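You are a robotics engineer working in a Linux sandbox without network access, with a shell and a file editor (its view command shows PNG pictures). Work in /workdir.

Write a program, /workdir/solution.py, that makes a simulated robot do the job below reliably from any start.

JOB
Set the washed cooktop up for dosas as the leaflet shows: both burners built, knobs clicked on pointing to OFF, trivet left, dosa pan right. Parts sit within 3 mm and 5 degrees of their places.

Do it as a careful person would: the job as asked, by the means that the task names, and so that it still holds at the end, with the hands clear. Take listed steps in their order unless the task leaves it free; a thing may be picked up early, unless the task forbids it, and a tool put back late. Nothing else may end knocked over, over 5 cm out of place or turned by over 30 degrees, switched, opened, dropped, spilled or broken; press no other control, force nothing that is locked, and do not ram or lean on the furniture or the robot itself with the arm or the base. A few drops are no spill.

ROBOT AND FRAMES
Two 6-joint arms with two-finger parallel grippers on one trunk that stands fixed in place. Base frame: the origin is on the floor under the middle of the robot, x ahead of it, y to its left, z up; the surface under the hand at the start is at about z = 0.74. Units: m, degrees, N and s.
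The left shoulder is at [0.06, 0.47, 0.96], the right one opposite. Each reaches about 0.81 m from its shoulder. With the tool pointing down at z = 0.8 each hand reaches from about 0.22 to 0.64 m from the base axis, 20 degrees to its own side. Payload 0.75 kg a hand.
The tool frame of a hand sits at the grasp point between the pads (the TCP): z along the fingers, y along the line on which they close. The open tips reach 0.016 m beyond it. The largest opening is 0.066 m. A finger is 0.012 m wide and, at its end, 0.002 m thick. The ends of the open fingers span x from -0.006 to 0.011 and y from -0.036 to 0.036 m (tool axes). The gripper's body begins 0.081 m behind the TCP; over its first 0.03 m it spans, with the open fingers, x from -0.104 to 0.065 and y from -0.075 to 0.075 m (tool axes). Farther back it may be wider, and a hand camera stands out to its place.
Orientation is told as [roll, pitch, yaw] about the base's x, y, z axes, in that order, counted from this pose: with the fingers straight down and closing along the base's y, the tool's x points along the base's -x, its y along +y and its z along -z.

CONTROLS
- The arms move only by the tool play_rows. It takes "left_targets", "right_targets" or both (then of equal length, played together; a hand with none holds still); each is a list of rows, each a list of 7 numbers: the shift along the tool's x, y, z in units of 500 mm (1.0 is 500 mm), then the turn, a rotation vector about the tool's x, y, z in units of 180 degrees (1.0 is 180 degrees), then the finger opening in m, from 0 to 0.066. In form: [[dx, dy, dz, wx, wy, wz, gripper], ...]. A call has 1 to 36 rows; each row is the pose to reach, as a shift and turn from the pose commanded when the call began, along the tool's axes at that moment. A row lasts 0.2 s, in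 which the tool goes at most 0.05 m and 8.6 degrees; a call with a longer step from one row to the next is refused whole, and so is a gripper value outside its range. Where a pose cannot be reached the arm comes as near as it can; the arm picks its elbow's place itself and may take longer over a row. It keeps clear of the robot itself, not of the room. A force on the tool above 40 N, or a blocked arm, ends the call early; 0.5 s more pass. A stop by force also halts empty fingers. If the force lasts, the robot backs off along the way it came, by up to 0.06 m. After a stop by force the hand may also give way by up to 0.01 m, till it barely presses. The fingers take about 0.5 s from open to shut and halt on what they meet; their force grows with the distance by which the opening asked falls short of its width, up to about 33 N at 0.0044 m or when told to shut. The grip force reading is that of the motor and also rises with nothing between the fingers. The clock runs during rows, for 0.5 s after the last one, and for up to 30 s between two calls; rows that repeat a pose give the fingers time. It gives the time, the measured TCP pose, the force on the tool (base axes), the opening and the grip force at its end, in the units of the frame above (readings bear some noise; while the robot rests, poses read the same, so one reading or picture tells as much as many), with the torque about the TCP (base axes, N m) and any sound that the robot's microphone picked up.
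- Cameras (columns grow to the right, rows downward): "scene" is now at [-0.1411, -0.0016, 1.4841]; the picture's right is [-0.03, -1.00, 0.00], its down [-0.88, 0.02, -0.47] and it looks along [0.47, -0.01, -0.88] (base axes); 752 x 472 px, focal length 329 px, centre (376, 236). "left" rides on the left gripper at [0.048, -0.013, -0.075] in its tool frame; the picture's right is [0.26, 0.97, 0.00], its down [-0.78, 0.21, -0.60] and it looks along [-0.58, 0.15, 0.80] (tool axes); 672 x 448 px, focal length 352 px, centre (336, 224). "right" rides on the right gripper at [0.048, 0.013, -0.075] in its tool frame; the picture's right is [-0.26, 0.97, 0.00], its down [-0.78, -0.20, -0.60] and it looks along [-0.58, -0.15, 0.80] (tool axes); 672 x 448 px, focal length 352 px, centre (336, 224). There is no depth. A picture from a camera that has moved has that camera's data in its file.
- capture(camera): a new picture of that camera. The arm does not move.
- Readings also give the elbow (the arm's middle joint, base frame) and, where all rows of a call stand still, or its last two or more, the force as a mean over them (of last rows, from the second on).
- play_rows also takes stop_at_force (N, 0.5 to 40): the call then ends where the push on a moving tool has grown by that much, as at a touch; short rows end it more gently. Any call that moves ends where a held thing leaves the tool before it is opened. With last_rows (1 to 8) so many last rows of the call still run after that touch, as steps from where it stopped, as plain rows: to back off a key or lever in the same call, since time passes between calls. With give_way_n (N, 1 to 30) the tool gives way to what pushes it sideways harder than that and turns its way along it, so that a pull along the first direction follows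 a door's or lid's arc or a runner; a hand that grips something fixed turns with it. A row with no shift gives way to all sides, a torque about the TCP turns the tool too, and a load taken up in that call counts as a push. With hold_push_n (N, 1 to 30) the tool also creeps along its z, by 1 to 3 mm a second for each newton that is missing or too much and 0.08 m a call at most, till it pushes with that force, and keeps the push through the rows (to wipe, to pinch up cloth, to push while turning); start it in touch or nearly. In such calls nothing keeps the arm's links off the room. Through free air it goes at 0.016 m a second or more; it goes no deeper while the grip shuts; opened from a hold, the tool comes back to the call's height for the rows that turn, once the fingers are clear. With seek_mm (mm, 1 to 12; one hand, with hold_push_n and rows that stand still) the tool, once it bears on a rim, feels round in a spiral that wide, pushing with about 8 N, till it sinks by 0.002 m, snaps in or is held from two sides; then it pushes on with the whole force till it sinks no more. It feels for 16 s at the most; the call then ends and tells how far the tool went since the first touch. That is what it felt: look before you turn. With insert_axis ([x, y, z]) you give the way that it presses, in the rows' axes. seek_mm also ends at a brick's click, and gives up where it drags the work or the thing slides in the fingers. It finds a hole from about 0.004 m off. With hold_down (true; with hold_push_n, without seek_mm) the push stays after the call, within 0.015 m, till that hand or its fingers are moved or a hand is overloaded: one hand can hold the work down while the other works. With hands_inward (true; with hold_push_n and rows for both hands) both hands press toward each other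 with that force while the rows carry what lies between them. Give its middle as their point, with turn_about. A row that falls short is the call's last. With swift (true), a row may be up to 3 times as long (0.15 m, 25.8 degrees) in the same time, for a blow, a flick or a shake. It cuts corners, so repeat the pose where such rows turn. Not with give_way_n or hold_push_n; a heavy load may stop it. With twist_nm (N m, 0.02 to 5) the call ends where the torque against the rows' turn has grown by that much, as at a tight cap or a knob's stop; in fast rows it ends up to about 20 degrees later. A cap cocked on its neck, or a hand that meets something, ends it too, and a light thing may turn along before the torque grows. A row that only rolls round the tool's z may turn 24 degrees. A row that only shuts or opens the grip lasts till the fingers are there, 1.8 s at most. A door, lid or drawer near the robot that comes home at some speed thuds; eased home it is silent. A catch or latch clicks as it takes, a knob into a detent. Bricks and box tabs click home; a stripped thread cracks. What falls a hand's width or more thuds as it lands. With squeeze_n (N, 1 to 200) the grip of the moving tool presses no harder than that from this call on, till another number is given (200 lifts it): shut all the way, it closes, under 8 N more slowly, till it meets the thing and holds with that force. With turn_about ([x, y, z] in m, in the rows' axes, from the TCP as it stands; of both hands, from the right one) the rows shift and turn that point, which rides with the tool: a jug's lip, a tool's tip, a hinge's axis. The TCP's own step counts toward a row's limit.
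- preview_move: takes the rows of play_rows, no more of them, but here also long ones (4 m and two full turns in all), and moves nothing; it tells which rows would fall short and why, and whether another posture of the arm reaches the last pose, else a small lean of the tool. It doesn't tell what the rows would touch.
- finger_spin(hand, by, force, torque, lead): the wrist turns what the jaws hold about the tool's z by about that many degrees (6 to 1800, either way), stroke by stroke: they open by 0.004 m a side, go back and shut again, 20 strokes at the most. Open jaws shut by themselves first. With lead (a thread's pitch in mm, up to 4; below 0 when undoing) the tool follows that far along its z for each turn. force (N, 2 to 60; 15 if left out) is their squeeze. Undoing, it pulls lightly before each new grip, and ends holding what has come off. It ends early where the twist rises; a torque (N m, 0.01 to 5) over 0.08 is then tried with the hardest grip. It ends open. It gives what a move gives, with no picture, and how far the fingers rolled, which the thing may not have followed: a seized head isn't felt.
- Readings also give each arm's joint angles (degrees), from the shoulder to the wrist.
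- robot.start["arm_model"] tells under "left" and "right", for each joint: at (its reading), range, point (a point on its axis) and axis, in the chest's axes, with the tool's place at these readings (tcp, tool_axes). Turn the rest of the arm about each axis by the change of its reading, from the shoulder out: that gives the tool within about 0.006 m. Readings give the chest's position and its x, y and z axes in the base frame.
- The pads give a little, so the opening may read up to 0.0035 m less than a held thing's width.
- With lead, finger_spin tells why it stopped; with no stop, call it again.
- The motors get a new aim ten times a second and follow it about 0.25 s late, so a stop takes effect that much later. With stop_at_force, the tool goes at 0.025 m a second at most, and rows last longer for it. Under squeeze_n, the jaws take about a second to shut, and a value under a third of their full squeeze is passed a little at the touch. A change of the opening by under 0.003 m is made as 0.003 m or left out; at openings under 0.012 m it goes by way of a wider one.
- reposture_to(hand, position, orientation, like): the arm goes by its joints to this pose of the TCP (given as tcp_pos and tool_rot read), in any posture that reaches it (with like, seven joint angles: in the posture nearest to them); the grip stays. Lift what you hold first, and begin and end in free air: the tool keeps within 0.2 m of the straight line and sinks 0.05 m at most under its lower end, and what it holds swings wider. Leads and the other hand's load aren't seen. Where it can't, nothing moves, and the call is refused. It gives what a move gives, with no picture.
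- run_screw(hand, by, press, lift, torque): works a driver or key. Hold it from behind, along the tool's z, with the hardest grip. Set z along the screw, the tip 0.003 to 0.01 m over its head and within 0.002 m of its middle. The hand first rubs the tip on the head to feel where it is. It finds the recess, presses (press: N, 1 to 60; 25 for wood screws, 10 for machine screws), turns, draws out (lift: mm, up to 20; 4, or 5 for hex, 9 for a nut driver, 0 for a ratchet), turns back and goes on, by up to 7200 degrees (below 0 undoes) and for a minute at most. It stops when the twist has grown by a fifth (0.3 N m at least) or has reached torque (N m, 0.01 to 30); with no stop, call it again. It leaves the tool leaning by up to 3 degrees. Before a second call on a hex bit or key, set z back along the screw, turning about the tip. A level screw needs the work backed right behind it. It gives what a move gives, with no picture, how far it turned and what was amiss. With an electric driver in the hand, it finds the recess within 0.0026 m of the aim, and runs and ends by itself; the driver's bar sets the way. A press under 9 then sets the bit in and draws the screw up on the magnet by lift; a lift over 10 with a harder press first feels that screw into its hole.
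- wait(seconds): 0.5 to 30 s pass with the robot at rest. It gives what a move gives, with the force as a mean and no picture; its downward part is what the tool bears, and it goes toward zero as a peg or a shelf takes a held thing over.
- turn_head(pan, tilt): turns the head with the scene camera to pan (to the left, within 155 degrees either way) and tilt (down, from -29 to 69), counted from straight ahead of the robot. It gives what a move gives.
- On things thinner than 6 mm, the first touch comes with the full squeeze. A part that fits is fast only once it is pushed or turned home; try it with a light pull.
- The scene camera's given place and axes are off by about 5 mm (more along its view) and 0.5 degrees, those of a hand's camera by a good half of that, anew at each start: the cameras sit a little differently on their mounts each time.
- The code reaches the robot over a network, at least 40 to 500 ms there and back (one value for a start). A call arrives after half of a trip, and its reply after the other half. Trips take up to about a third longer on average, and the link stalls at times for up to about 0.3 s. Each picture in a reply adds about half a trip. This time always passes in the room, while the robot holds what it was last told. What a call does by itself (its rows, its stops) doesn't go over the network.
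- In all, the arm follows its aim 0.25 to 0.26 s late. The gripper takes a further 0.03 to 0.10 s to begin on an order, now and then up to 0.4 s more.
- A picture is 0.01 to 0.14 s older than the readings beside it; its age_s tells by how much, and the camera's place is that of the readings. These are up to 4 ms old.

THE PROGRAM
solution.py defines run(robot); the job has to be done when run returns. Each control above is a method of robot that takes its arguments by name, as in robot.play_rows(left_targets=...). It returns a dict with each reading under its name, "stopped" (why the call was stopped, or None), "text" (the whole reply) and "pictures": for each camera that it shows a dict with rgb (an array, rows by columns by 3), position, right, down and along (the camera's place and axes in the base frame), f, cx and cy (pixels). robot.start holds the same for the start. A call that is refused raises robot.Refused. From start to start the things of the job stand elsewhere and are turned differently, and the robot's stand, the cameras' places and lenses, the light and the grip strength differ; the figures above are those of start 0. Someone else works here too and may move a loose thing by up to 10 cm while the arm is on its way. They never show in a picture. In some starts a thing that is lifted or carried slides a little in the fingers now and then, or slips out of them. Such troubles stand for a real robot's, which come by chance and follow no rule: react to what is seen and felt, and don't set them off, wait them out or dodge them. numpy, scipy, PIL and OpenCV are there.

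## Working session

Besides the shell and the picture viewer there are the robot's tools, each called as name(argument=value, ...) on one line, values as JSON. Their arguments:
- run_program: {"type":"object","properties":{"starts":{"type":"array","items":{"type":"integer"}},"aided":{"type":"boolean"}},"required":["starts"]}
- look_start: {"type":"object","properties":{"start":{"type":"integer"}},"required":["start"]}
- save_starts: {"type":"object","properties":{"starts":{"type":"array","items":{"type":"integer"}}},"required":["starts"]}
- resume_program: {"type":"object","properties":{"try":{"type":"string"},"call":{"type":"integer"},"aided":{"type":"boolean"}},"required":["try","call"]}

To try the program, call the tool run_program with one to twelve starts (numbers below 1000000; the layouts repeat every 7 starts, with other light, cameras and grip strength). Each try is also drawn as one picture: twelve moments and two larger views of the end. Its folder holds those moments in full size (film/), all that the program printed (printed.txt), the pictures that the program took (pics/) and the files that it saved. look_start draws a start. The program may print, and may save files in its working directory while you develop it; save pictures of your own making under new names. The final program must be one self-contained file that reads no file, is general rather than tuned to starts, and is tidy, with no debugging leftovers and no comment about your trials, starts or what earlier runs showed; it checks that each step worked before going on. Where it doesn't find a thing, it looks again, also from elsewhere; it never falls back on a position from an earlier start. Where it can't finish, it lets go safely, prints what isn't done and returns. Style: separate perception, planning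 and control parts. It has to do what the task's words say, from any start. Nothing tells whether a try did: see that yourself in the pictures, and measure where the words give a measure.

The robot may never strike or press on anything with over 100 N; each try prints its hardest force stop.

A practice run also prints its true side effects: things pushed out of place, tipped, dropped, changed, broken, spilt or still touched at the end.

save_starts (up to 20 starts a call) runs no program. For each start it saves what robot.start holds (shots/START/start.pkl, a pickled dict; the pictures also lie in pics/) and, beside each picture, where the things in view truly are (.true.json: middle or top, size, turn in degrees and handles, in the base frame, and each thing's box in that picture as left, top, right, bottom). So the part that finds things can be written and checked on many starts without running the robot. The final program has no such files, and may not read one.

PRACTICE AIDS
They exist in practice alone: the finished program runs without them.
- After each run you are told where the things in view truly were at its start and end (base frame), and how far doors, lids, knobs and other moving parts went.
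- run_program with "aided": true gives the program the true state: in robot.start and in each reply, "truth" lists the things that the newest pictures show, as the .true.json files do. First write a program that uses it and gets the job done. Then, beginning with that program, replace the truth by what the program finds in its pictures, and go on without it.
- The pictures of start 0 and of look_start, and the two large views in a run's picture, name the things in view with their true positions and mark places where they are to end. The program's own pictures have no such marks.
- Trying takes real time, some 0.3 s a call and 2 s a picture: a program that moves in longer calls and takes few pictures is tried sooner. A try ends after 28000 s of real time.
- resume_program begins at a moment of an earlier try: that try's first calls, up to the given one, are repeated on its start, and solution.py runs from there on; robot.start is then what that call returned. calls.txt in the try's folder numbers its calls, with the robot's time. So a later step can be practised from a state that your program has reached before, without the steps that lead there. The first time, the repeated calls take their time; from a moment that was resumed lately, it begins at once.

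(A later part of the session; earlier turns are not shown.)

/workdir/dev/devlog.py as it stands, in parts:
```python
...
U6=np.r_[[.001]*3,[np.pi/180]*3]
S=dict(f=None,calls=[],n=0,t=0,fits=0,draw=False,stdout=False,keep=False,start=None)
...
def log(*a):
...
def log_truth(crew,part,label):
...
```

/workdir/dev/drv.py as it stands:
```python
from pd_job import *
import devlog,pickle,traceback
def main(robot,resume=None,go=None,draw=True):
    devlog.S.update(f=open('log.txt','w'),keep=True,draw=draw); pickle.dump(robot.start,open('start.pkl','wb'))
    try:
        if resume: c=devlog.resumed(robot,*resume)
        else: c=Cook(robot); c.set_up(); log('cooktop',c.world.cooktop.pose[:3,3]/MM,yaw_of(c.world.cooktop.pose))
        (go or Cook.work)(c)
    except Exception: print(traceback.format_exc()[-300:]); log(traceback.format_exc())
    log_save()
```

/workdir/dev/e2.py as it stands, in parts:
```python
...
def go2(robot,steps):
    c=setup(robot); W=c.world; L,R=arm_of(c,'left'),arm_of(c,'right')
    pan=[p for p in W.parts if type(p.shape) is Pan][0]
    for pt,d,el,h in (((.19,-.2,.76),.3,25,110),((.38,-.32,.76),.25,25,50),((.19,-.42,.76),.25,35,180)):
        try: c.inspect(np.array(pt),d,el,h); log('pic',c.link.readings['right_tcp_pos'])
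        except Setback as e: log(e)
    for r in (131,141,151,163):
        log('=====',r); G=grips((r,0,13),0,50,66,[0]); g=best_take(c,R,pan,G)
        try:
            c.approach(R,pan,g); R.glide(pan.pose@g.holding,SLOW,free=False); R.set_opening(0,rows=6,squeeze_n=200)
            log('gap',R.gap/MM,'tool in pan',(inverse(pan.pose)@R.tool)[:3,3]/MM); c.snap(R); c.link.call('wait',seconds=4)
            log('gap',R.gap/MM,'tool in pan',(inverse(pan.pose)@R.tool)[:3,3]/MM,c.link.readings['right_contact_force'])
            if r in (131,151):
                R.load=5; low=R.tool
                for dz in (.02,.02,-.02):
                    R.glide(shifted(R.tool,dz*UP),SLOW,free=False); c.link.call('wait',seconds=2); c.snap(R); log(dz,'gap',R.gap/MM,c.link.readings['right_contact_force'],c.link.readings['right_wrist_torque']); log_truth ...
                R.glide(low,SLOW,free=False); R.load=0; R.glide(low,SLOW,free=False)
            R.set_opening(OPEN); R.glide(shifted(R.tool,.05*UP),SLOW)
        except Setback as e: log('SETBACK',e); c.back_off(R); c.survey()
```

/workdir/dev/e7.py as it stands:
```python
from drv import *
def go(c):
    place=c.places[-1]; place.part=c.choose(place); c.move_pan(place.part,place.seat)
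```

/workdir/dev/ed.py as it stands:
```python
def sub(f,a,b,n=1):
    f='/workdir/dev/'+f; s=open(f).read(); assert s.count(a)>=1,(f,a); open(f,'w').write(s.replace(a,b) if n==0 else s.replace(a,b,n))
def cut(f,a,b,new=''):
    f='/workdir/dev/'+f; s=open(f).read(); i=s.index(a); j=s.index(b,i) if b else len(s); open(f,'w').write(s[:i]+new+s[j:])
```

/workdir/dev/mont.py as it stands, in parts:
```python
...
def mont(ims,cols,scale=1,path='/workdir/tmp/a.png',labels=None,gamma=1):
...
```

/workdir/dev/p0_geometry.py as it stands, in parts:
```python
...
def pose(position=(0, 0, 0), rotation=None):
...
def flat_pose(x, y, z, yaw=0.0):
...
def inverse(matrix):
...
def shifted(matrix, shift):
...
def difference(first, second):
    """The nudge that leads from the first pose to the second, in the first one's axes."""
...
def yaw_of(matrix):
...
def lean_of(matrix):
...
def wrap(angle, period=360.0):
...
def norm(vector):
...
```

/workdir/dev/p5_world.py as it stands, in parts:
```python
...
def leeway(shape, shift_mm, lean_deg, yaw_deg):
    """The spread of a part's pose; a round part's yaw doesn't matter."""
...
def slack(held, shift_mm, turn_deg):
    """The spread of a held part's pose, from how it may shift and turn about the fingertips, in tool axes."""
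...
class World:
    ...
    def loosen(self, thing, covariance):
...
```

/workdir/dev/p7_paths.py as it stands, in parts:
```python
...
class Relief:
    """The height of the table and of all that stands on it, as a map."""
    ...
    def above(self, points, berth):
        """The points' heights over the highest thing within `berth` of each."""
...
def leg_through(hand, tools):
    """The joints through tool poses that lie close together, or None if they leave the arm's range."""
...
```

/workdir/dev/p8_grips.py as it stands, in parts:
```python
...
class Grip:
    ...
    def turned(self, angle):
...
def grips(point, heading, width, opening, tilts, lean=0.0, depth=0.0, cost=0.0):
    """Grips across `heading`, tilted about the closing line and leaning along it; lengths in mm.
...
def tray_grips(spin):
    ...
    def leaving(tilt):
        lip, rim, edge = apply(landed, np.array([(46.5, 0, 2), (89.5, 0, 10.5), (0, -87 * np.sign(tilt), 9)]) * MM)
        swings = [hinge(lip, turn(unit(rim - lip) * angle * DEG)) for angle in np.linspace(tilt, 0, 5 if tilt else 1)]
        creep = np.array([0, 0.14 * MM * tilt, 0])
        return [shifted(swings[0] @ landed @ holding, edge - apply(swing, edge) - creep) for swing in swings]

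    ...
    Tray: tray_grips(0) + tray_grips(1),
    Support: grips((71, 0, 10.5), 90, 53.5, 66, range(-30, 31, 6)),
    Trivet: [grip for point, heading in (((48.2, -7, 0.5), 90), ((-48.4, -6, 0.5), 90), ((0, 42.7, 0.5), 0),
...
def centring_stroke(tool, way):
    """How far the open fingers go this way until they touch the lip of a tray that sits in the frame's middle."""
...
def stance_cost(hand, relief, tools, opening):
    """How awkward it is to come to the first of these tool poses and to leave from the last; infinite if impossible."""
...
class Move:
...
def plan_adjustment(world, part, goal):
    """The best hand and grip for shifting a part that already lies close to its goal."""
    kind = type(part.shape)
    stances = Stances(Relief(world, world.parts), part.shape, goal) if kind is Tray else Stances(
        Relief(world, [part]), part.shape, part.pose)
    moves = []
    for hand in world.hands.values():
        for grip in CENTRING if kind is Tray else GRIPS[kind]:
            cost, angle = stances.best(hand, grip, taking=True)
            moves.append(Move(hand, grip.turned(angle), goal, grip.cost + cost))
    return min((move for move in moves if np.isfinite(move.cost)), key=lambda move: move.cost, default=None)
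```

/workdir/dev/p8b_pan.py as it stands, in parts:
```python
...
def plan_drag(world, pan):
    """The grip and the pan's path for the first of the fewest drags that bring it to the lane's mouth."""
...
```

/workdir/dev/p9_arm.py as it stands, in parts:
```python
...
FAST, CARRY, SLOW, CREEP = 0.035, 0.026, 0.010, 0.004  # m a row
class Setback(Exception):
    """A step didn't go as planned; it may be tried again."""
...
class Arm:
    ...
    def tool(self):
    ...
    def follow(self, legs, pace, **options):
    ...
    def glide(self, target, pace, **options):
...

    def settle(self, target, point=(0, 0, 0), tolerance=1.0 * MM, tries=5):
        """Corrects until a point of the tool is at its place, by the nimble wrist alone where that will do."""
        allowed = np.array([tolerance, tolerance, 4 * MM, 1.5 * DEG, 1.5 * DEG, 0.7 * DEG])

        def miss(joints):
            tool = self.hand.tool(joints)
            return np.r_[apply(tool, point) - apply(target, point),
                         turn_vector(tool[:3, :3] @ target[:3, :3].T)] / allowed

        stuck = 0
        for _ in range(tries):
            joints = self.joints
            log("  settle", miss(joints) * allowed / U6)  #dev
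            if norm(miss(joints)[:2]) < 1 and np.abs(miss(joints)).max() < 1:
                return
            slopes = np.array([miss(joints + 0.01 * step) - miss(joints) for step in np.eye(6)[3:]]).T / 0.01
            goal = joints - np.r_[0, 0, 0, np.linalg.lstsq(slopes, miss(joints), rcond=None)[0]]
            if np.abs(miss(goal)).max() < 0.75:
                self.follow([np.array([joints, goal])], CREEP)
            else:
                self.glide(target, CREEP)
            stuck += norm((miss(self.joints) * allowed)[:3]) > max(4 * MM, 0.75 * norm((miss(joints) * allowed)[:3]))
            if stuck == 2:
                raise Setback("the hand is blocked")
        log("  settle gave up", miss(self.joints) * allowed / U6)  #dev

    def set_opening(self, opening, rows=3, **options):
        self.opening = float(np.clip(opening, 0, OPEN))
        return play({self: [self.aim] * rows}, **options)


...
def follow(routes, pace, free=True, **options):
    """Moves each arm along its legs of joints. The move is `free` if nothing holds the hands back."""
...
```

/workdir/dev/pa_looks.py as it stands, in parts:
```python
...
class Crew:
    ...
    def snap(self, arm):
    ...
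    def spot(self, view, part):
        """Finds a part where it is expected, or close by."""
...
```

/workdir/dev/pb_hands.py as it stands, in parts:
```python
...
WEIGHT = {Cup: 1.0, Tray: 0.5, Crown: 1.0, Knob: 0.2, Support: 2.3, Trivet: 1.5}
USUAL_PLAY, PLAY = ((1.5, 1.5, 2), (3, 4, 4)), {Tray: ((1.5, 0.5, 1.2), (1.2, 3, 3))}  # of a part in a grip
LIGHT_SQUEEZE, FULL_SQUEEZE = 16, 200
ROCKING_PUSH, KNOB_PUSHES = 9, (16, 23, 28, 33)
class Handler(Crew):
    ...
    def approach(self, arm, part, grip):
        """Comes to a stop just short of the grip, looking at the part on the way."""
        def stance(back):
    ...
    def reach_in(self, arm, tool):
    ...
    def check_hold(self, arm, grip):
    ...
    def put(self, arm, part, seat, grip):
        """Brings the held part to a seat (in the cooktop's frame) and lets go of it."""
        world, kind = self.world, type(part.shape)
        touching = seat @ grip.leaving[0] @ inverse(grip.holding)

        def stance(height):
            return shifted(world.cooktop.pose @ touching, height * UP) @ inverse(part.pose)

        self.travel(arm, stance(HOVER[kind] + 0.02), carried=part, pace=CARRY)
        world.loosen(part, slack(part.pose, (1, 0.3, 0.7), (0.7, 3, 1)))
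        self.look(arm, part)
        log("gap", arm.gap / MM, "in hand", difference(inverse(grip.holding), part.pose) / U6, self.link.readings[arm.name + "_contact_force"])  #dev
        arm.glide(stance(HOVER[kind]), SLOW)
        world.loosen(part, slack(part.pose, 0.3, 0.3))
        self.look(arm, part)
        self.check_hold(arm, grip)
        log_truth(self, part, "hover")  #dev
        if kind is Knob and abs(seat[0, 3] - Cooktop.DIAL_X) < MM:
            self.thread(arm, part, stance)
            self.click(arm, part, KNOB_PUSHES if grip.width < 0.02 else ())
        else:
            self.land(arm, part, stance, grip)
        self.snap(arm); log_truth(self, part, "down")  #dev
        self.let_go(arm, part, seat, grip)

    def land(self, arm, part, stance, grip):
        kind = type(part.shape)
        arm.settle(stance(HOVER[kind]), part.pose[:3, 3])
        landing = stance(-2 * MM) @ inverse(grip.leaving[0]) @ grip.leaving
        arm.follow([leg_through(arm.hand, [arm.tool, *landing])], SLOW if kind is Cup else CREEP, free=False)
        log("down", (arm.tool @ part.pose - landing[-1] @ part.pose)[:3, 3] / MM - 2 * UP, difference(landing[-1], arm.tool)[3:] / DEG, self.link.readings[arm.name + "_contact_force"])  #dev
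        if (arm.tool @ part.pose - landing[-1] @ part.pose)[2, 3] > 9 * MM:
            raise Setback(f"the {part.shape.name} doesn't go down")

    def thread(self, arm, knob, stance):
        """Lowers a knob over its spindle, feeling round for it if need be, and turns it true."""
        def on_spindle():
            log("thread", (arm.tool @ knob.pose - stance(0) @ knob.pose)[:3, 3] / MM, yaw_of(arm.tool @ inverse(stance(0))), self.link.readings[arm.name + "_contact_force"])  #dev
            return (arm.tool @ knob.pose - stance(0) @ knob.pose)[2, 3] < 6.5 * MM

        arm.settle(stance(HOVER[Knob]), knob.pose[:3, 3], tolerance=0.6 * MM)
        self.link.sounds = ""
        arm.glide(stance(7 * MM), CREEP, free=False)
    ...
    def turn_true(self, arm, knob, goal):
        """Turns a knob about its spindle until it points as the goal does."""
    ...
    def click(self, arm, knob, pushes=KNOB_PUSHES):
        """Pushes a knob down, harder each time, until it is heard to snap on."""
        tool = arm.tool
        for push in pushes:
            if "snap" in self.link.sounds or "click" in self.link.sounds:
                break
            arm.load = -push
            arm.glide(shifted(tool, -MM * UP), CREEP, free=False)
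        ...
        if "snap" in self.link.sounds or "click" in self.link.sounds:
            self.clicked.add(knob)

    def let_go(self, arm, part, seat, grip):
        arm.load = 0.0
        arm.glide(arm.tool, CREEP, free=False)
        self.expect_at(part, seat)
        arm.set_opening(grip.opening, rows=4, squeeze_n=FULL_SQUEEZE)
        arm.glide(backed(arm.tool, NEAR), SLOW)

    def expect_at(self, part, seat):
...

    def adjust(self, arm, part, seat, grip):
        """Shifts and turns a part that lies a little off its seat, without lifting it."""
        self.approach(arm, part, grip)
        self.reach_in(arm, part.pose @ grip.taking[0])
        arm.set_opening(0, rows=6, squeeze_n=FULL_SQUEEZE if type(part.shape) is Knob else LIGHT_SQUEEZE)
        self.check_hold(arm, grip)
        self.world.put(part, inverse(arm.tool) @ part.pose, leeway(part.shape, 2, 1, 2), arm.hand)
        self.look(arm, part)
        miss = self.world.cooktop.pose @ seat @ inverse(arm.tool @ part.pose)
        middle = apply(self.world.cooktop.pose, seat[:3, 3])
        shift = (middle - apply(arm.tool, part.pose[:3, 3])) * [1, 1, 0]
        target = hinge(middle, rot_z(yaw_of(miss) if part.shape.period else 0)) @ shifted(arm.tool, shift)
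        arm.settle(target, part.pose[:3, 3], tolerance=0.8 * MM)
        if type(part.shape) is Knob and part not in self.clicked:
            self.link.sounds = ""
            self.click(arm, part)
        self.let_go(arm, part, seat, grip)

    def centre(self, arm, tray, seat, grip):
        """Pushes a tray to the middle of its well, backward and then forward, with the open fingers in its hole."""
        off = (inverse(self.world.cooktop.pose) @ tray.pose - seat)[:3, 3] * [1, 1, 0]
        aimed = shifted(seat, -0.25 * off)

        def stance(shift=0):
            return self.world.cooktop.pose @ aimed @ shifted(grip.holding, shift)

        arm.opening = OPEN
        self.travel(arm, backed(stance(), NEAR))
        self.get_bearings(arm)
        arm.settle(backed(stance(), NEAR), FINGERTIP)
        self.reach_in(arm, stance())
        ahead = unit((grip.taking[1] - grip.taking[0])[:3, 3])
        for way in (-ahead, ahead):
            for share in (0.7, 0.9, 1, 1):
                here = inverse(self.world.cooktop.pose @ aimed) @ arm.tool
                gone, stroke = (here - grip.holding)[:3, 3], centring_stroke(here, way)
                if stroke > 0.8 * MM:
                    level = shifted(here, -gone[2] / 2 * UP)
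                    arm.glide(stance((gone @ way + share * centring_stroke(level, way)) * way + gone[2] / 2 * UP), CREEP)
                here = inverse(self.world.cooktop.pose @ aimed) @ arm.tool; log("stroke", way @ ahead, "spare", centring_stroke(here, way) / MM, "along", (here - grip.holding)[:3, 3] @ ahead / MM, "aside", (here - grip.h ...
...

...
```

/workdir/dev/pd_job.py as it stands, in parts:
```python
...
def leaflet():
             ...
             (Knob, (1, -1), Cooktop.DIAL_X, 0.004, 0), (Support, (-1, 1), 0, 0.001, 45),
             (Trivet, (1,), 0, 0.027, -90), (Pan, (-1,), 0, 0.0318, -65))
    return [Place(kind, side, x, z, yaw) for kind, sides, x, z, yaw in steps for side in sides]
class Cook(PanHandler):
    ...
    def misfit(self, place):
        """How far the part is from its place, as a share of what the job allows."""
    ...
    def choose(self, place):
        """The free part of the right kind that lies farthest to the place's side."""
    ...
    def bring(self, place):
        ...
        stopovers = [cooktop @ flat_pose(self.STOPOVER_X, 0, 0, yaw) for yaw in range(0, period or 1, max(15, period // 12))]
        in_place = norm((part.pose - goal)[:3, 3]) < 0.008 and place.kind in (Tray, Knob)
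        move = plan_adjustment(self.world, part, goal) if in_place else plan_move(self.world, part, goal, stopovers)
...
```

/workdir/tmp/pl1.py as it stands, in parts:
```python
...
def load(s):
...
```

View /workdir/tmp/a.png

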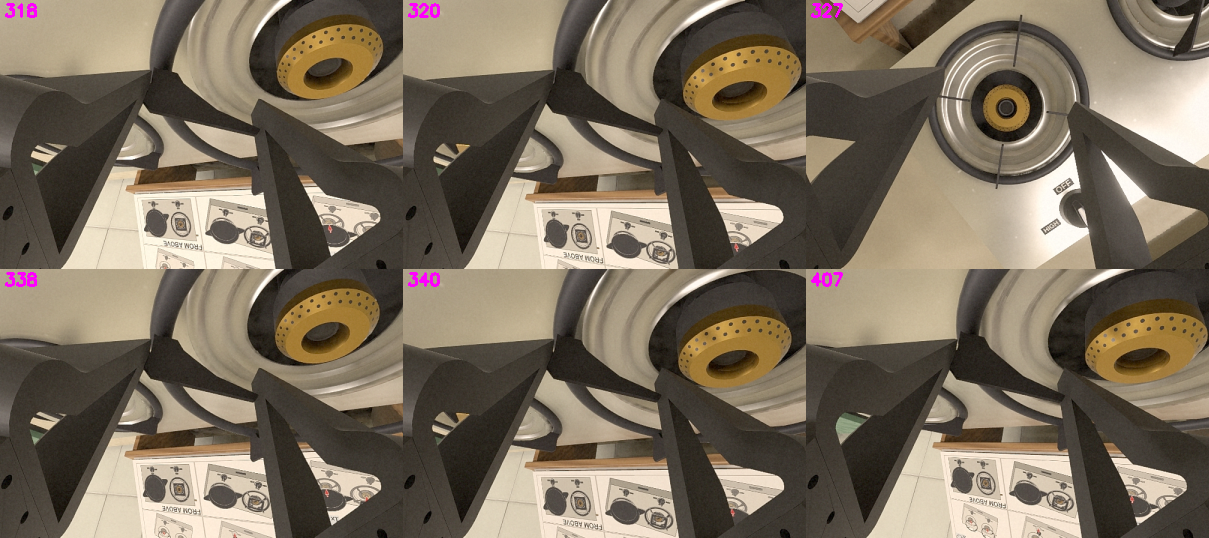

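```bash
cd /workdir/dev; python3 - <<'E'
from ed import *
sub('p8_grips.py','0.14 * MM * tilt','0.11 * MM * tilt')
sub('p8_grips.py','Support: grips((71, 0, 10.5), 90, 53.5, 66, range(-30, 31, 6)),','Support: grips((71, 0, 24), 90, 53.5, 66, range(-30, 31, 6), depth=13),')
sub('pd_job.py','(Trivet, (1,), 0, 0.027, -90)','(Trivet, (1,), 0, 0.0283, -90)')
sub('p9_arm.py','def settle(self, target, point=(0, 0, 0), tolerance=1.0 * MM, tries=5):','def settle(self, target, point=(0, 0, 0), tolerance=1.0 * MM, height_tolerance=4 * MM, tries=5):')
sub('p9_arm.py','[tolerance, tolerance, 4 * MM,','[tolerance, tolerance, height_tolerance,')
sub('p9_arm.py','''    def set_opening(self''','''    def relax(self):
        """Stops pressing or bearing, and stays where it is."""
        self.load = 0.0
        self.glide(self.tool, CREEP, free=False)

    def set_opening(self''')
sub('pb_hands.py','''        else:
            self.land(arm, part, stance, grip)
''','''        elif kind in (Support, Trivet):
            self.lay(arm, part, stance(0))
        else:
            self.land(arm, part, stance, grip)
''')
sub('pb_hands.py','''            raise Setback(f"the {part.shape.name} doesn't go down")
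''','''            raise Setback(f"the {part.shape.name} doesn't go down")
        arm.relax()

    def lay(self, arm, part, tool):
        """Holds the part true just over its seat, so that it settles straight down when the fingers open."""
        target = shifted(tool, 2.5 * MM * UP)
        arm.glide(target, CREEP, free=False)
        arm.settle(target, part.pose[:3, 3], tolerance=0.7 * MM, height_tolerance=2 * MM, tries=6)
        log("laid", (arm.tool @ part.pose - tool @ part.pose)[:3, 3] / MM, difference(tool, arm.tool)[3:] / DEG)  #dev
''')
sub('pb_hands.py','''            self.clicked.add(knob)
''','''            self.clicked.add(knob)
        arm.relax()
''')
sub('pb_hands.py','''        arm.load = 0.0
        arm.glide(arm.tool, CREEP, free=False)
        self.expect_at(part, seat)
        arm.set_opening(grip.opening, rows=4, squeeze_n=FULL_SQUEEZE)
''','''        self.expect_at(part, seat)
        arm.set_opening(grip.opening, rows=4, squeeze_n=FULL_SQUEEZE)
        arm.load = 0.0
''')
cut('pb_hands.py','    def adjust(self','    def centre(self','''    def adjust(self, arm, part, seat, grip):
        """Corrects a part by what it was seen to be off from above. The slanting view from the grip is less true,
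        so it only tells how far the part has been moved since."""
        world, kind = self.world, type(part.shape)
        correction = world.cooktop.pose @ seat @ inverse(part.pose)
        self.approach(arm, part, grip)
        self.reach_in(arm, part.pose @ grip.holding)
        world.loosen(part, leeway(part.shape, 2, 1, 1))
        self.spot(self.snap(arm), part)
        goal, held = correction @ part.pose, inverse(arm.tool) @ part.pose
        log_truth(self, part, "before")  #dev
        arm.set_opening(0, rows=4, squeeze_n=FULL_SQUEEZE)
        self.check_hold(arm, grip)
        world.put(part, held, slack(held, *USUAL_PLAY), arm.hand)
        if kind is not Knob:
            arm.load = WEIGHT[kind]
            arm.glide(shifted(arm.tool, 5 * MM * UP), CREEP, free=False)
        self.spot(self.snap(arm), part)
        log("gap", arm.gap / MM, "moved in hand", difference(held, part.pose) / U6); log_truth(self, part, "lifted")  #dev
        if kind is Knob:
            self.link.sounds = ""
            self.turn_true(arm, part, goal)
            self.click(arm, part, () if part in self.clicked else KNOB_PUSHES)
        else:
            self.lay(arm, part, goal @ inverse(part.pose))
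        self.snap(arm); log_truth(self, part, "down")  #dev
        self.let_go(arm, part, seat, grip)

''')
sub('pb_hands.py','''        for way in (-ahead, ahead):
''','''        for way, spare in ((-ahead, 0), (ahead, MM)):
''')
sub('pb_hands.py','centring_stroke(here, way)\n                if stroke','centring_stroke(here, way) - spare\n                if stroke')
sub('pb_hands.py','share * centring_stroke(level, way))','share * (centring_stroke(level, way) - spare))')
sub('pd_job.py','''in_place = norm((part.pose - goal)[:3, 3]) < 0.008 and place.kind in (Tray, Knob)''','''in_place = self.misfit(place) < 2.7 and place.kind not in (Cup, Crown)''')
sub('p8_grips.py','''            moves.append(Move(hand, grip.turned(angle), goal, grip.cost + cost))''','''            moves.append(Move(hand, grip.turned(angle), goal @ flat_pose(0, 0, 0, like), grip.cost + cost))''')
sub('p8_grips.py','''    moves = []
''','''    turned = yaw_of(inverse(goal) @ part.pose)
    like, moves = turned - wrap(turned, kind.period) if kind.period else 0, []
''')
E
cat > ../solution.py <<'E'
import sys; sys.path.insert(0,'/workdir/dev')
from drv import *
def run(robot): main(robot,('048_start3',306),draw=False)
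E
```

```text
(no output)
```

resume_program(try="048_start3", call=306, aided=true)

```text
start 3: the program ran to its end; ended at 1055 s after 86 calls; force stops 0; side effects: none; picture: runs/049_start3/film.png
truly, at the start (base frame, m): burner cup middle [0.321, 0.06, 0.776], turned -89.0 degrees; washed drip tray middle [0.28, 0.222, 0.747], turned -91.0 degrees; brass burner crown middle [0.354, -0.118, 0.748], turned -124.0 degrees; washed pan support middle [0.704, 0.391, 0.755], turned -58.0 degrees; burner cup middle [0.351, -0.016, 0.777], turned -91.0 degrees; washed drip tray middle [0.287, -0.525, 0.747], turned -97.0 degrees; brass burner crown middle [0.229, -0.074, 0.748], turned -80.0 degrees; washed pan support middle [0.37, 0.474, 0.755], turned -35.0 degrees; washed trivet middle [0.28, -0.293, 0.745], turned -90.0 degrees; washed dosa pan middle [0.615, -0.484, 0.753], turned -17.0 degrees; cooktop knob middle [0.237, 0.041, 0.756], turned -27.0 degrees; cooktop knob middle [0.232, -0.176, 0.756], turned -172.0 degrees
truly, at the end (base frame, m): burner cup middle [0.585, 0.085, 0.8], turned -109.0 degrees; washed drip tray middle [0.586, 0.083, 0.83], turned -123.0 degrees; brass burner crown middle [0.586, -0.185, 0.838], turned -125.0 degrees; washed pan support middle [0.585, -0.185, 0.85], turned -45.0 degrees; burner cup middle [0.586, -0.185, 0.8], turned -40.0 degrees; washed drip tray middle [0.586, -0.184, 0.83], turned 75.0 degrees; brass burner crown middle [0.584, 0.085, 0.838], turned 39.0 degrees; washed pan support middle [0.584, 0.084, 0.85], turned 135.0 degrees; washed trivet middle [0.584, 0.085, 0.866], turned -90.0 degrees; washed dosa pan middle [0.615, -0.484, 0.753], turned -17.0 degrees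; cooktop knob middle [0.419, 0.085, 0.853], turned -90.0 degrees; cooktop knob middle [0.419, -0.185, 0.853], turned -90.0 degrees; leaflet middle [0.849, -0.05, 0.993], turned -90.0 degrees
```

```bash
cd /workdir; dev/lg 049 70 170 | grep -v "INHAND\|CHECKP" | sed 's/ z \[[^]]*\]//; s/| est.*//'
```

```text
[306 0s] ===== left pan support left  tilt 24 24 w 53.5 cost 2.32 goal [  0.56 134.39   1.  ] -135
[311 842s] TRUTH before Support [370. 474. 755.] yaw -35 tilt 0 
[312 845s] at grip [ 0.55 -0.09  1.02 -0.15 -0.05 -0.08] dz -1.16
[313 847s] gap 54 26.7
[313 847s] aside [ 0.  0. 12.]
[315 850s] gap 54 in hand [-1.2  -2.43  1.23 -0.24 -0.16 -0.32] [-0.5, -0.2, -3.0]
[315 850s] TRUTH lifted Support [370. 475. 798.] yaw -36 tilt 0 
[318 862s] gap 54 in hand [-1.16 -2.66  1.23 -0.33 -0.16 -0.37] [-9.5, 9.1, -4.4]
[320 866s] TRUTH hover Support [588.  82. 865.] yaw 135 tilt 1 
[325 878s] laid [-0.61 -0.15  1.01] [ 0.14 -0.1  -0.09]
[326 878s] TRUTH down Support [586.  83. 852.] yaw 135 tilt 0 
[330 891s] MISFIT left pan support [-0.75 -2.1   0.49] lean 0.0775 yaw 0.392
[330 891s] TRUTH left Support [586.  83. 850.] yaw 135 tilt 0 
[330 891s] ===== left pan support left adjust tilt 30 30 w 53.5 cost 2.12 goal [  0.56 134.38   1.  ] -135
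[337 911s] at grip [ 1.51 -0.94  0.68  0.17  0.12  0.2 ] dz -1.34
[338 911s] TRUTH before Support [586.  83. 850.] yaw 135 tilt 0 
[341 916s] gap 54.2 moved in hand [-0.18  0.12 -0.48 -0.09  0.08 -0.02]
[341 916s] TRUTH lifted Support [585.  82. 852.] yaw 135 tilt 0 
[345 925s] laid [-0.44  0.16  0.93] [-0.15 -0.06  0.09]
[346 925s] TRUTH down Support [584.  84. 851.] yaw 135 tilt 0 
[350 938s] MISFIT left pan support [-1.18 -0.49  0.54] lean 0.0449 yaw 0.0414
[350 938s] TRUTH left Support [584.  84. 850.] yaw 135 tilt 0 
[350 938s] ===== left trivet right  tilt 8 8 w 17 cost 8.72 goal [-148.   -0.    0.] -120
[356 960s] TRUTH before Trivet [ 280. -293.  745.] yaw -90 tilt 0 
[357 963s] at grip [-0.53  0.59  1.38 -0.06  0.11 -0.1 ] dz -1.29
[358 965s] gap 16.5 27
[358 965s] aside [ 0.  0. 12.]
[360 968s] gap 16.5 in hand [-0.08  3.56  1.95  0.89  0.02 -1.12] [0.2, 0.3, -1.5]
[360 968s] TRUTH lifted Trivet [ 279. -293.  786.] yaw -90 tilt 0 
[362 975s] gap 16.5 in hand [-0.    3.82  2.02  1.27  0.03 -1.02] [-0.1, -0.3, -0.9]
[364 979s] TRUTH hover Trivet [435. -48. 850.] yaw -119 tilt 2 
[368 989s] laid [0.55 0.12 3.77] [-0.08 -0.07  0.14]
[369 989s] TRUTH down Trivet [435. -49. 841.] yaw -119 tilt 1 
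[371 995s] ===== left trivet left  tilt 24 24 w 17 cost 1.62 goal [ -0. 135.  27.] -90
[376 1014s] TRUTH before Trivet [436. -49. 840.] yaw -119 tilt 0 
[377 1018s] at grip [-0.12 -1.16 -0.28 -0.09  0.18  0.02] dz 0.2
[378 1020s] gap 16.5 26.7
[378 1020s] aside [ 0.  0. 12.]
[380 1023s] gap 16.5 in hand [ 0.41  1.29 -0.34  2.79 -0.45  0.3 ] [5.1, -6.7, -2.1]
[380 1023s] TRUTH lifted Trivet [435. -48. 877.] yaw -120 tilt 0 
[382 1028s] gap 16.5 in hand [ 0.25  1.91 -0.02  1.12 -0.17 -0.21] [5.1, -3.5, -1.5]
[384 1031s] TRUTH hover Trivet [585.  86. 878.] yaw -90 tilt 1 
[386 1037s] laid [0.36 0.41 2.62] [-0.    0.11  0.04]
[387 1037s] TRUTH down Trivet [584.  85. 867.] yaw -90 tilt 1 
[392 1054s] MISFIT left trivet [-0.29 -0.75  1.37] lean 0.256 yaw 0.245
[392 1054s] TRUTH left Trivet [584.  85. 866.] yaw -90 tilt 0 
```

```bash
cd /workdir; cat > solution.py <<'E'
import sys; sys.path.insert(0,'/workdir/dev')
from e7 import *
def run(robot): main(robot,('048_start2',498),go)
E
```

```text
(no output)
```

resume_program(try="048_start2", call=498, aided=true)

```text
start 2: the program ran to its end; ended at 1180 s after 8 calls; force stops 0; side effects: none; picture: runs/050_start2/film.png
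truly, at the start (base frame, m): burner cup middle [0.385, 0.119, 0.776], turned -100.0 degrees; washed drip tray middle [0.328, 0.26, 0.747], turned -88.0 degrees; brass burner crown middle [0.384, -0.092, 0.748], turned -91.0 degrees; washed pan support middle [0.646, 0.378, 0.755], turned -80.0 degrees; burner cup middle [0.39, 0.034, 0.776], turned -87.0 degrees; washed drip tray middle [0.327, -0.429, 0.747], turned -85.0 degrees; brass burner crown middle [0.261, -0.017, 0.748], turned -84.0 degrees; washed pan support middle [0.396, 0.511, 0.755], turned -36.0 degrees; washed trivet middle [0.314, -0.242, 0.745], turned -110.0 degrees; washed dosa pan middle [0.645, -0.43, 0.753], turned -12.0 degrees; cooktop knob middle [0.3, 0.107, 0.756], turned -21.0 degrees; cooktop knob middle [0.289, -0.121, 0.756], turned -160.0 degrees
truly, at the end (base frame, m): burner cup middle [0.636, 0.135, 0.8], turned -131.0 degrees; washed drip tray middle [0.637, 0.134, 0.83], turned 58.0 degrees; brass burner crown middle [0.636, -0.135, 0.838], turned -31.0 degrees; washed pan support middle [0.637, -0.134, 0.85], turned -136.0 degrees; burner cup middle [0.635, -0.135, 0.8], turned -67.0 degrees; washed drip tray middle [0.635, -0.135, 0.83], turned -73.0 degrees; brass burner crown middle [0.636, 0.135, 0.838], turned 25.0 degrees; washed pan support middle [0.637, 0.135, 0.85], turned 136.0 degrees; washed trivet middle [0.635, 0.133, 0.866], turned -90.0 degrees; washed dosa pan middle [0.656, -0.473, 0.753], turned 18.0 degrees; cooktop knob middle [0.469, 0.135, 0.853], turned -90.0 degrees; cooktop knob middle [0.469, -0.135, 0.853], turned -93.0 degrees
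 97, in follow
    follow({self: legs}, pace, **options)
    ~~~~~~^^^^^^^^^^^^^^^^^^^^^^^^^^^^^^^
  File "/workdir/dev/p9_arm.py", line 180, in follow
    raise Setback(stopped)
p9_arm.Setback: stopped in row 18 (right hand): the held thing left the tool; the commanded pose is now the measured one
```

```bash
cd /workdir; dev/lg 050 70 190 | sed 's/ z \[[^]]*\]//'
```

```text
[504 1173s] at grip [ 0.44 -0.59  2.86  0.16  0.29  0.08] dz -2.86
[505 1175s] ear gap 54.8
[506 1180s] STOP play_rows stopped in row 18 (right hand): the held thing left the tool; the commanded pose is now the measured one
p9_arm.Setback: stopped in row 18 (right hand): the held thing left the tool; the commanded pose is now the measured one
```

```bash
cd /workdir; ls runs/050_start2/film runs/050_start2/fits; cat > /tmp/t5.py <<'E'
import sys; sys.path.insert(0,'/workdir/dev')
from drv import *
import pickle,glob
from mont import mont
n,c=pickle.load(open('/workdir/runs/048_start2/state_498.pkl','rb')); W=c.world
pan=[p for p in W.parts if type(p.shape) is Pan][0]
if abs(wrap(yaw_of(pan.pose) + 120)) > 90: pan.pose=pan.pose@flat_pose(0,0,0,180)
g,path=plan_drag(W,pan); print(g.holding[:3,3]/MM,180-lean_of(g.holding))
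for p in path[::3]+[path[-1]]: print(p[:2,3]/MM,round(yaw_of(p)),(p@g.holding)[:3,3]/MM)
L=pickle.load(open('/workdir/runs/050_start2/log.pkl','rb'))
ims=[np.uint8(list(r['pictures'].values())[0]['rgb']) for n,k,r in L if n=='capture']
F=sorted(glob.glob('/workdir/runs/050_start2/film/*'))
mont(ims[:2]+[cv2.resize(cv2.imread(f)[:,:,::-1],(672,448)) for f in F[-2:]],2,.8,gamma=.7)
E
python3 /tmp/t5.py
```

```text
runs/050_start2/film:
00_0s.png
01_47s.png
02_96s.png
03_147s.png
04_215s.png
05_278s.png
06_391s.png
07_492s.png
08_689s.png
09_953s.png
10_1059s.png
11_1180s.png

runs/050_start2/fits:
501_dosa_pan.jpg
503_dosa_pan.jpg
[135.8   0.   29. ] 0.0
[ 639.22 -432.65] 167 [ 506.79 -402.44  769.95]
[ 637.66 -454.02] -175 [ 502.24 -464.67  769.95]
[ 642.54 -474.87] -158 [ 516.47 -525.42  769.95]
[ 588.57 -496.52] -158 [ 462.49 -547.07  769.95]
[ 534.6  -518.17] -158 [ 408.52 -568.72  769.95]
[ 480.63 -539.82] -158 [ 354.55 -590.37  769.95]
[ 426.66 -561.47] -158 [ 300.58 -612.02  769.95]
[ 426.66 -561.47] -158 [ 300.58 -612.02  769.95]
```

View /workdir/tmp/a.png

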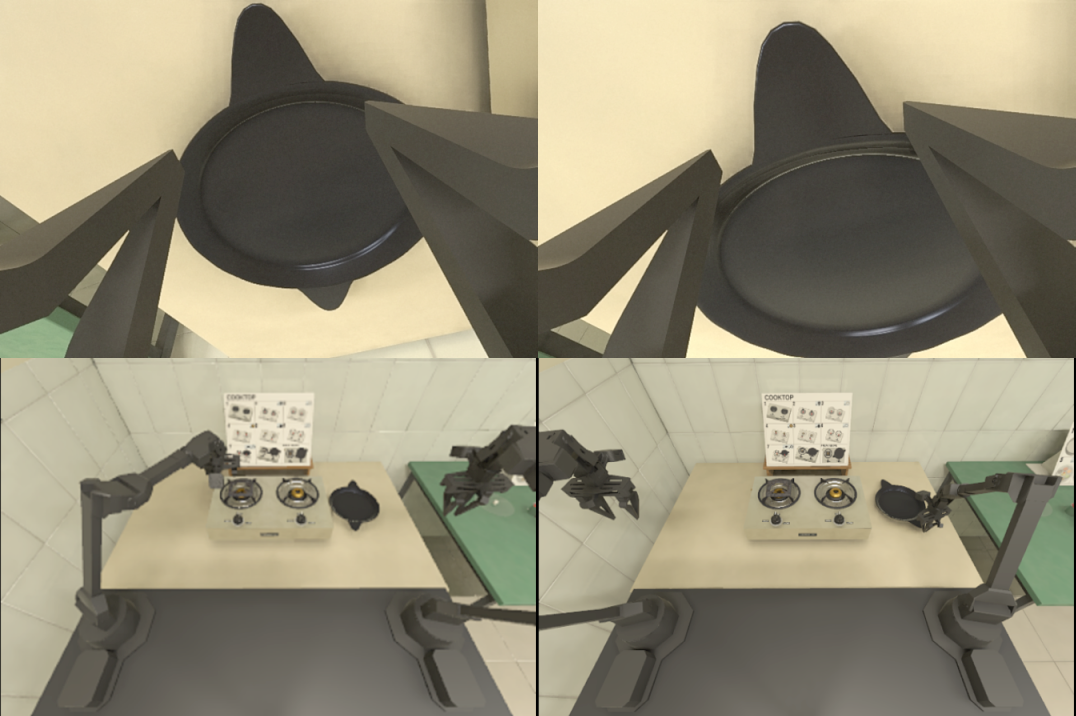

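```bash
cd /workdir; grep -h "turned\|expected" runs/03[0-2]*/log.txt | cut -c1-170; cat > dev/e8.py <<'E'
from drv import *
def go(c):
    W=c.world; pan=c.choose(c.places[-1]); arm=c.arms[1]
    if abs(wrap(yaw_of(pan.pose) + 120)) > 90: W.put(pan, pan.pose @ flat_pose(0, 0, 0, 180), leeway(pan.shape, (3, 3, 1), 0.5, 2))
    grip,path=plan_drag(W,pan)
    c.approach(arm, pan, grip); c.reach_in(arm, pan.pose @ grip.holding)
    arm.set_opening(0, rows=6, squeeze_n=200); hold = inverse(path[0]) @ arm.tool; log('gap',arm.gap/MM)
    for i in range(0,len(path)-1,2):
        arm.follow([leg_through(arm.hand, [step @ hold for step in path[i:i+3]])], 1.5 * SLOW, free=False)
        t=path[min(i+2,len(path)-1)]@hold
        log('gap',arm.gap/MM,'lag',(t-arm.tool)[:3,3]/MM,difference(t,arm.tool)[3:]/DEG,c.link.readings['right_contact_force'],c.link.readings['right_wrist_torque'],'plan',path[min(i+2,len(path)-1)][:2,3]/MM,yaw_of(path[min(i+2,len(path)-1)])); c.snap(arm)
        t=[t for t in devlog.S['truth'] if 'dosa' in t['name']][0]; log('    true',np.array(t['centre'])*1000,t['yaw'],t['tilt'])
E
sed -i 's/e7/e8/' solution.py
```

```text
[40 132s] turned gap 50.4 [-5.8  2.4 -1.1] [ 0.04  0.14 -0.23]
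[40 132s] expected [ 567.12 -567.55  738.37] 85
[43 137s] TRUTH turned Pan [ 588. -570.  753.] z [740. 766.] yaw 74 tilt 0 | est-true [-0.18 -0.54 -1.51] dyaw 0.015 lean 0.288
[40 134s] turned gap 49.9 [ 4.2 -2.8 -1.9] [ 0.15  0.07 -0.07]
[40 134s] expected [ 535.49 -529.    737.88] 118
[43 138s] TRUTH turned Pan [ 560. -519.  753.] z [740. 766.] yaw 104 tilt 0 | est-true [ 0.46 -0.19 -2.18] dyaw -0.283 lean 0.386
```

resume_program(try="048_start2", call=498, aided=true)

```text
start 2: the program ran to its end; ended at 1188 s after 15 calls; force stops 0; side effects: none; picture: runs/051_start2/film.png
truly, at the start (base frame, m): burner cup middle [0.385, 0.119, 0.776], turned -100.0 degrees; washed drip tray middle [0.328, 0.26, 0.747], turned -88.0 degrees; brass burner crown middle [0.384, -0.092, 0.748], turned -91.0 degrees; washed pan support middle [0.646, 0.378, 0.755], turned -80.0 degrees; burner cup middle [0.39, 0.034, 0.776], turned -87.0 degrees; washed drip tray middle [0.327, -0.429, 0.747], turned -85.0 degrees; brass burner crown middle [0.261, -0.017, 0.748], turned -84.0 degrees; washed pan support middle [0.396, 0.511, 0.755], turned -36.0 degrees; washed trivet middle [0.314, -0.242, 0.745], turned -110.0 degrees; washed dosa pan middle [0.645, -0.43, 0.753], turned -12.0 degrees; cooktop knob middle [0.3, 0.107, 0.756], turned -21.0 degrees; cooktop knob middle [0.289, -0.121, 0.756], turned -160.0 degrees
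truly, at the end (base frame, m): burner cup middle [0.636, 0.135, 0.8], turned -131.0 degrees; washed drip tray middle [0.637, 0.134, 0.83], turned 58.0 degrees; brass burner crown middle [0.636, -0.135, 0.838], turned -31.0 degrees; washed pan support middle [0.637, -0.134, 0.85], turned -136.0 degrees; burner cup middle [0.635, -0.135, 0.8], turned -67.0 degrees; washed drip tray middle [0.635, -0.135, 0.83], turned -73.0 degrees; brass burner crown middle [0.636, 0.135, 0.838], turned 25.0 degrees; washed pan support middle [0.637, 0.135, 0.85], turned 136.0 degrees; washed trivet middle [0.635, 0.133, 0.866], turned -90.0 degrees; washed dosa pan middle [0.658, -0.47, 0.753], turned 21.0 degrees; cooktop knob middle [0.469, 0.135, 0.853], turned -90.0 degrees; cooktop knob middle [0.469, -0.135, 0.853], turned -93.0 degrees
e 97, in follow
    follow({self: legs}, pace, **options)
    ~~~~~~^^^^^^^^^^^^^^^^^^^^^^^^^^^^^^^
  File "/workdir/dev/p9_arm.py", line 180, in follow
    raise Setback(stopped)
p9_arm.Setback: stopped in row 9 (right hand): the held thing left the tool; the commanded pose is now the measured one
```

```bash
cd /workdir; dev/lg 051 70 190 | sed 's/ z \[[^]]*\]//'
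```

```text
[505 1175s] at grip [ 0.51 -0.34  2.62  0.09  0.03  0.07] dz -2.62
[506 1177s] gap 53.6
[507 1180s] gap 51.1 lag [ 0.26 -5.4   0.03] [-0.27 -0.19 -0.35] [-1.7, 1.3, -0.7] [-0.1, -0.04, -0.15] plan [ 637.46 -446.85] 179
[508 1180s]     true [ 646. -443.  753.] -3 0
[509 1182s] gap 49.2 lag [ 1.73 -5.2   0.23] [-0.3   0.3  -0.23] [3.3, 2.8, 0.2] [-0.28, 0.15, -0.23] plan [ 638.58 -461.12] -170
[510 1182s]     true [ 649. -456.  753.] 8 0
[511 1185s] gap 47.7 lag [ 1.05 -6.01  0.29] [-0.28  0.12 -0.08] [-1.8, 1.7, 0.8] [0.25, 0.14, -0.15] plan [ 642.54 -474.87] -158
[512 1185s]     true [ 657. -468.  753.] 19 0
[513 1188s] STOP play_rows stopped in row 9 (right hand): the held thing left the tool; the commanded pose is now the measured one
p9_arm.Setback: stopped in row 9 (right hand): the held thing left the tool; the commanded pose is now the measured one
```

```bash
cd /workdir; cat > dev/e8.py <<'E'
from drv import *
RIM=grips((112, 0, 14.5), 90, 4.7, 24, (0,), lean=47, depth=11)
def go(c):
    W=c.world; pan=c.choose(c.places[-1]); arm=c.arms[1]; relief=Relief(W,[pan])
    cands=[(stance_cost(arm.hand,relief,[pan.pose@g.turned(225-yaw_of(pan.pose)).holding],.024),i) for i,g in enumerate(RIM)]; log(cands)
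    grip=RIM[min(cands)[1]].turned(225-yaw_of(pan.pose))
    c.approach(arm, pan, grip); c.reach_in(arm, pan.pose @ grip.holding)
    arm.set_opening(0, rows=4, squeeze_n=200); hold = inverse(pan.pose) @ arm.tool; log('gap',arm.gap/MM)
    P=pan.pose; x,y,z=P[:3,3]; a=yaw_of(P); here=np.array([x,y,a])
    for d in [(-.04,-.04,0),(-.05,0,0),(0,-.05,0),(0,0,25),(0,0,-25),(-.05,0,0),(0,0.03,0),(0.03,0,0)]:
        path=[flat_pose(p[0],p[1],z,p[2]) for p in np.linspace(here,here+d,6)]; here=here+d
        arm.follow([leg_through(arm.hand, [step @ hold for step in path])], 1.5 * SLOW, free=False)
        t=path[-1]@hold; e=arm.tool@inverse(hold)
        log('gap',arm.gap/MM,'lag',(t-arm.tool)[:3,3]/MM,difference(t,arm.tool)[3:]/DEG,'plan',path[-1][:2,3]/MM,yaw_of(path[-1]),'rigid',e[:2,3]/MM,yaw_of(e)); c.snap(arm)
        t=[t for t in devlog.S['truth'] if 'dosa' in t['name']][0]; log('    true',np.array(t['centre'])*1000,t['yaw'],t['tilt'])
E
```

```text
(no output)
```

resume_program(try="048_start2", call=498, aided=true)

```text
start 2: the program ran to its end; ended at 1175 s after 7 calls; force stops 0; side effects: none; picture: runs/052_start2/film.png
truly, at the start (base frame, m): burner cup middle [0.385, 0.119, 0.776], turned -100.0 degrees; washed drip tray middle [0.328, 0.26, 0.747], turned -88.0 degrees; brass burner crown middle [0.384, -0.092, 0.748], turned -91.0 degrees; washed pan support middle [0.646, 0.378, 0.755], turned -80.0 degrees; burner cup middle [0.39, 0.034, 0.776], turned -87.0 degrees; washed drip tray middle [0.327, -0.429, 0.747], turned -85.0 degrees; brass burner crown middle [0.261, -0.017, 0.748], turned -84.0 degrees; washed pan support middle [0.396, 0.511, 0.755], turned -36.0 degrees; washed trivet middle [0.314,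 -0.242, 0.745], turned -110.0 degrees; washed dosa pan middle [0.645, -0.43, 0.753], turned -12.0 degrees; cooktop knob middle [0.3, 0.107, 0.756], turned -21.0 degrees; cooktop knob middle [0.289, -0.121, 0.756], turned -160.0 degrees
truly, at the end (base frame, m): burner cup middle [0.636, 0.135, 0.8], turned -131.0 degrees; washed drip tray middle [0.637, 0.134, 0.83], turned 58.0 degrees; brass burner crown middle [0.636, -0.135, 0.838], turned -31.0 degrees; washed pan support middle [0.637, -0.134, 0.85], turned -136.0 degrees; burner cup middle [0.635, -0.135, 0.8], turned -67.0 degrees; washed drip tray middle [0.635, -0.135, 0.83], turned -73.0 degrees; brass burner crown middle [0.636, 0.135, 0.838], turned 25.0 degrees; washed pan support middle [0.637, 0.135, 0.85], turned 136.0 degrees; washed trivet middle [0.635, 0.133, 0.866], turned -90.0 degrees; washed dosa pan middle [0.645, -0.43, 0.753], turned -12.0 degrees; cooktop knob middle [0.469, 0.135, 0.853], turned -90.0 degrees; cooktop knob middle [0.469, -0.135, 0.853], turned -93.0 degrees
   c.approach(arm, pan, grip); c.reach_in(arm, pan.pose @ grip.holding)
                                ~~~~~~~~~~^^^^^^^^^^^^^^^^^^^^^^^^^^^^^^
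  File "/workdir/dev/pb_hands.py", line 53, in reach_in
    raise Setback("the fingers have met something")
p9_arm.Setback: the fingers have met something
```

```bash
cd /workdir; dev/lg 052 70 190 | sed 's/ z \[[^]]*\]//'
```

```text
[498 0s] [(0.32653061224489793, 0), (0.32653061224489793, 1)]
[505 1175s] at grip [-3.42  0.09 -5.99 -0.34 -0.35  0.07] dz 4.14
p9_arm.Setback: the fingers have met something
```

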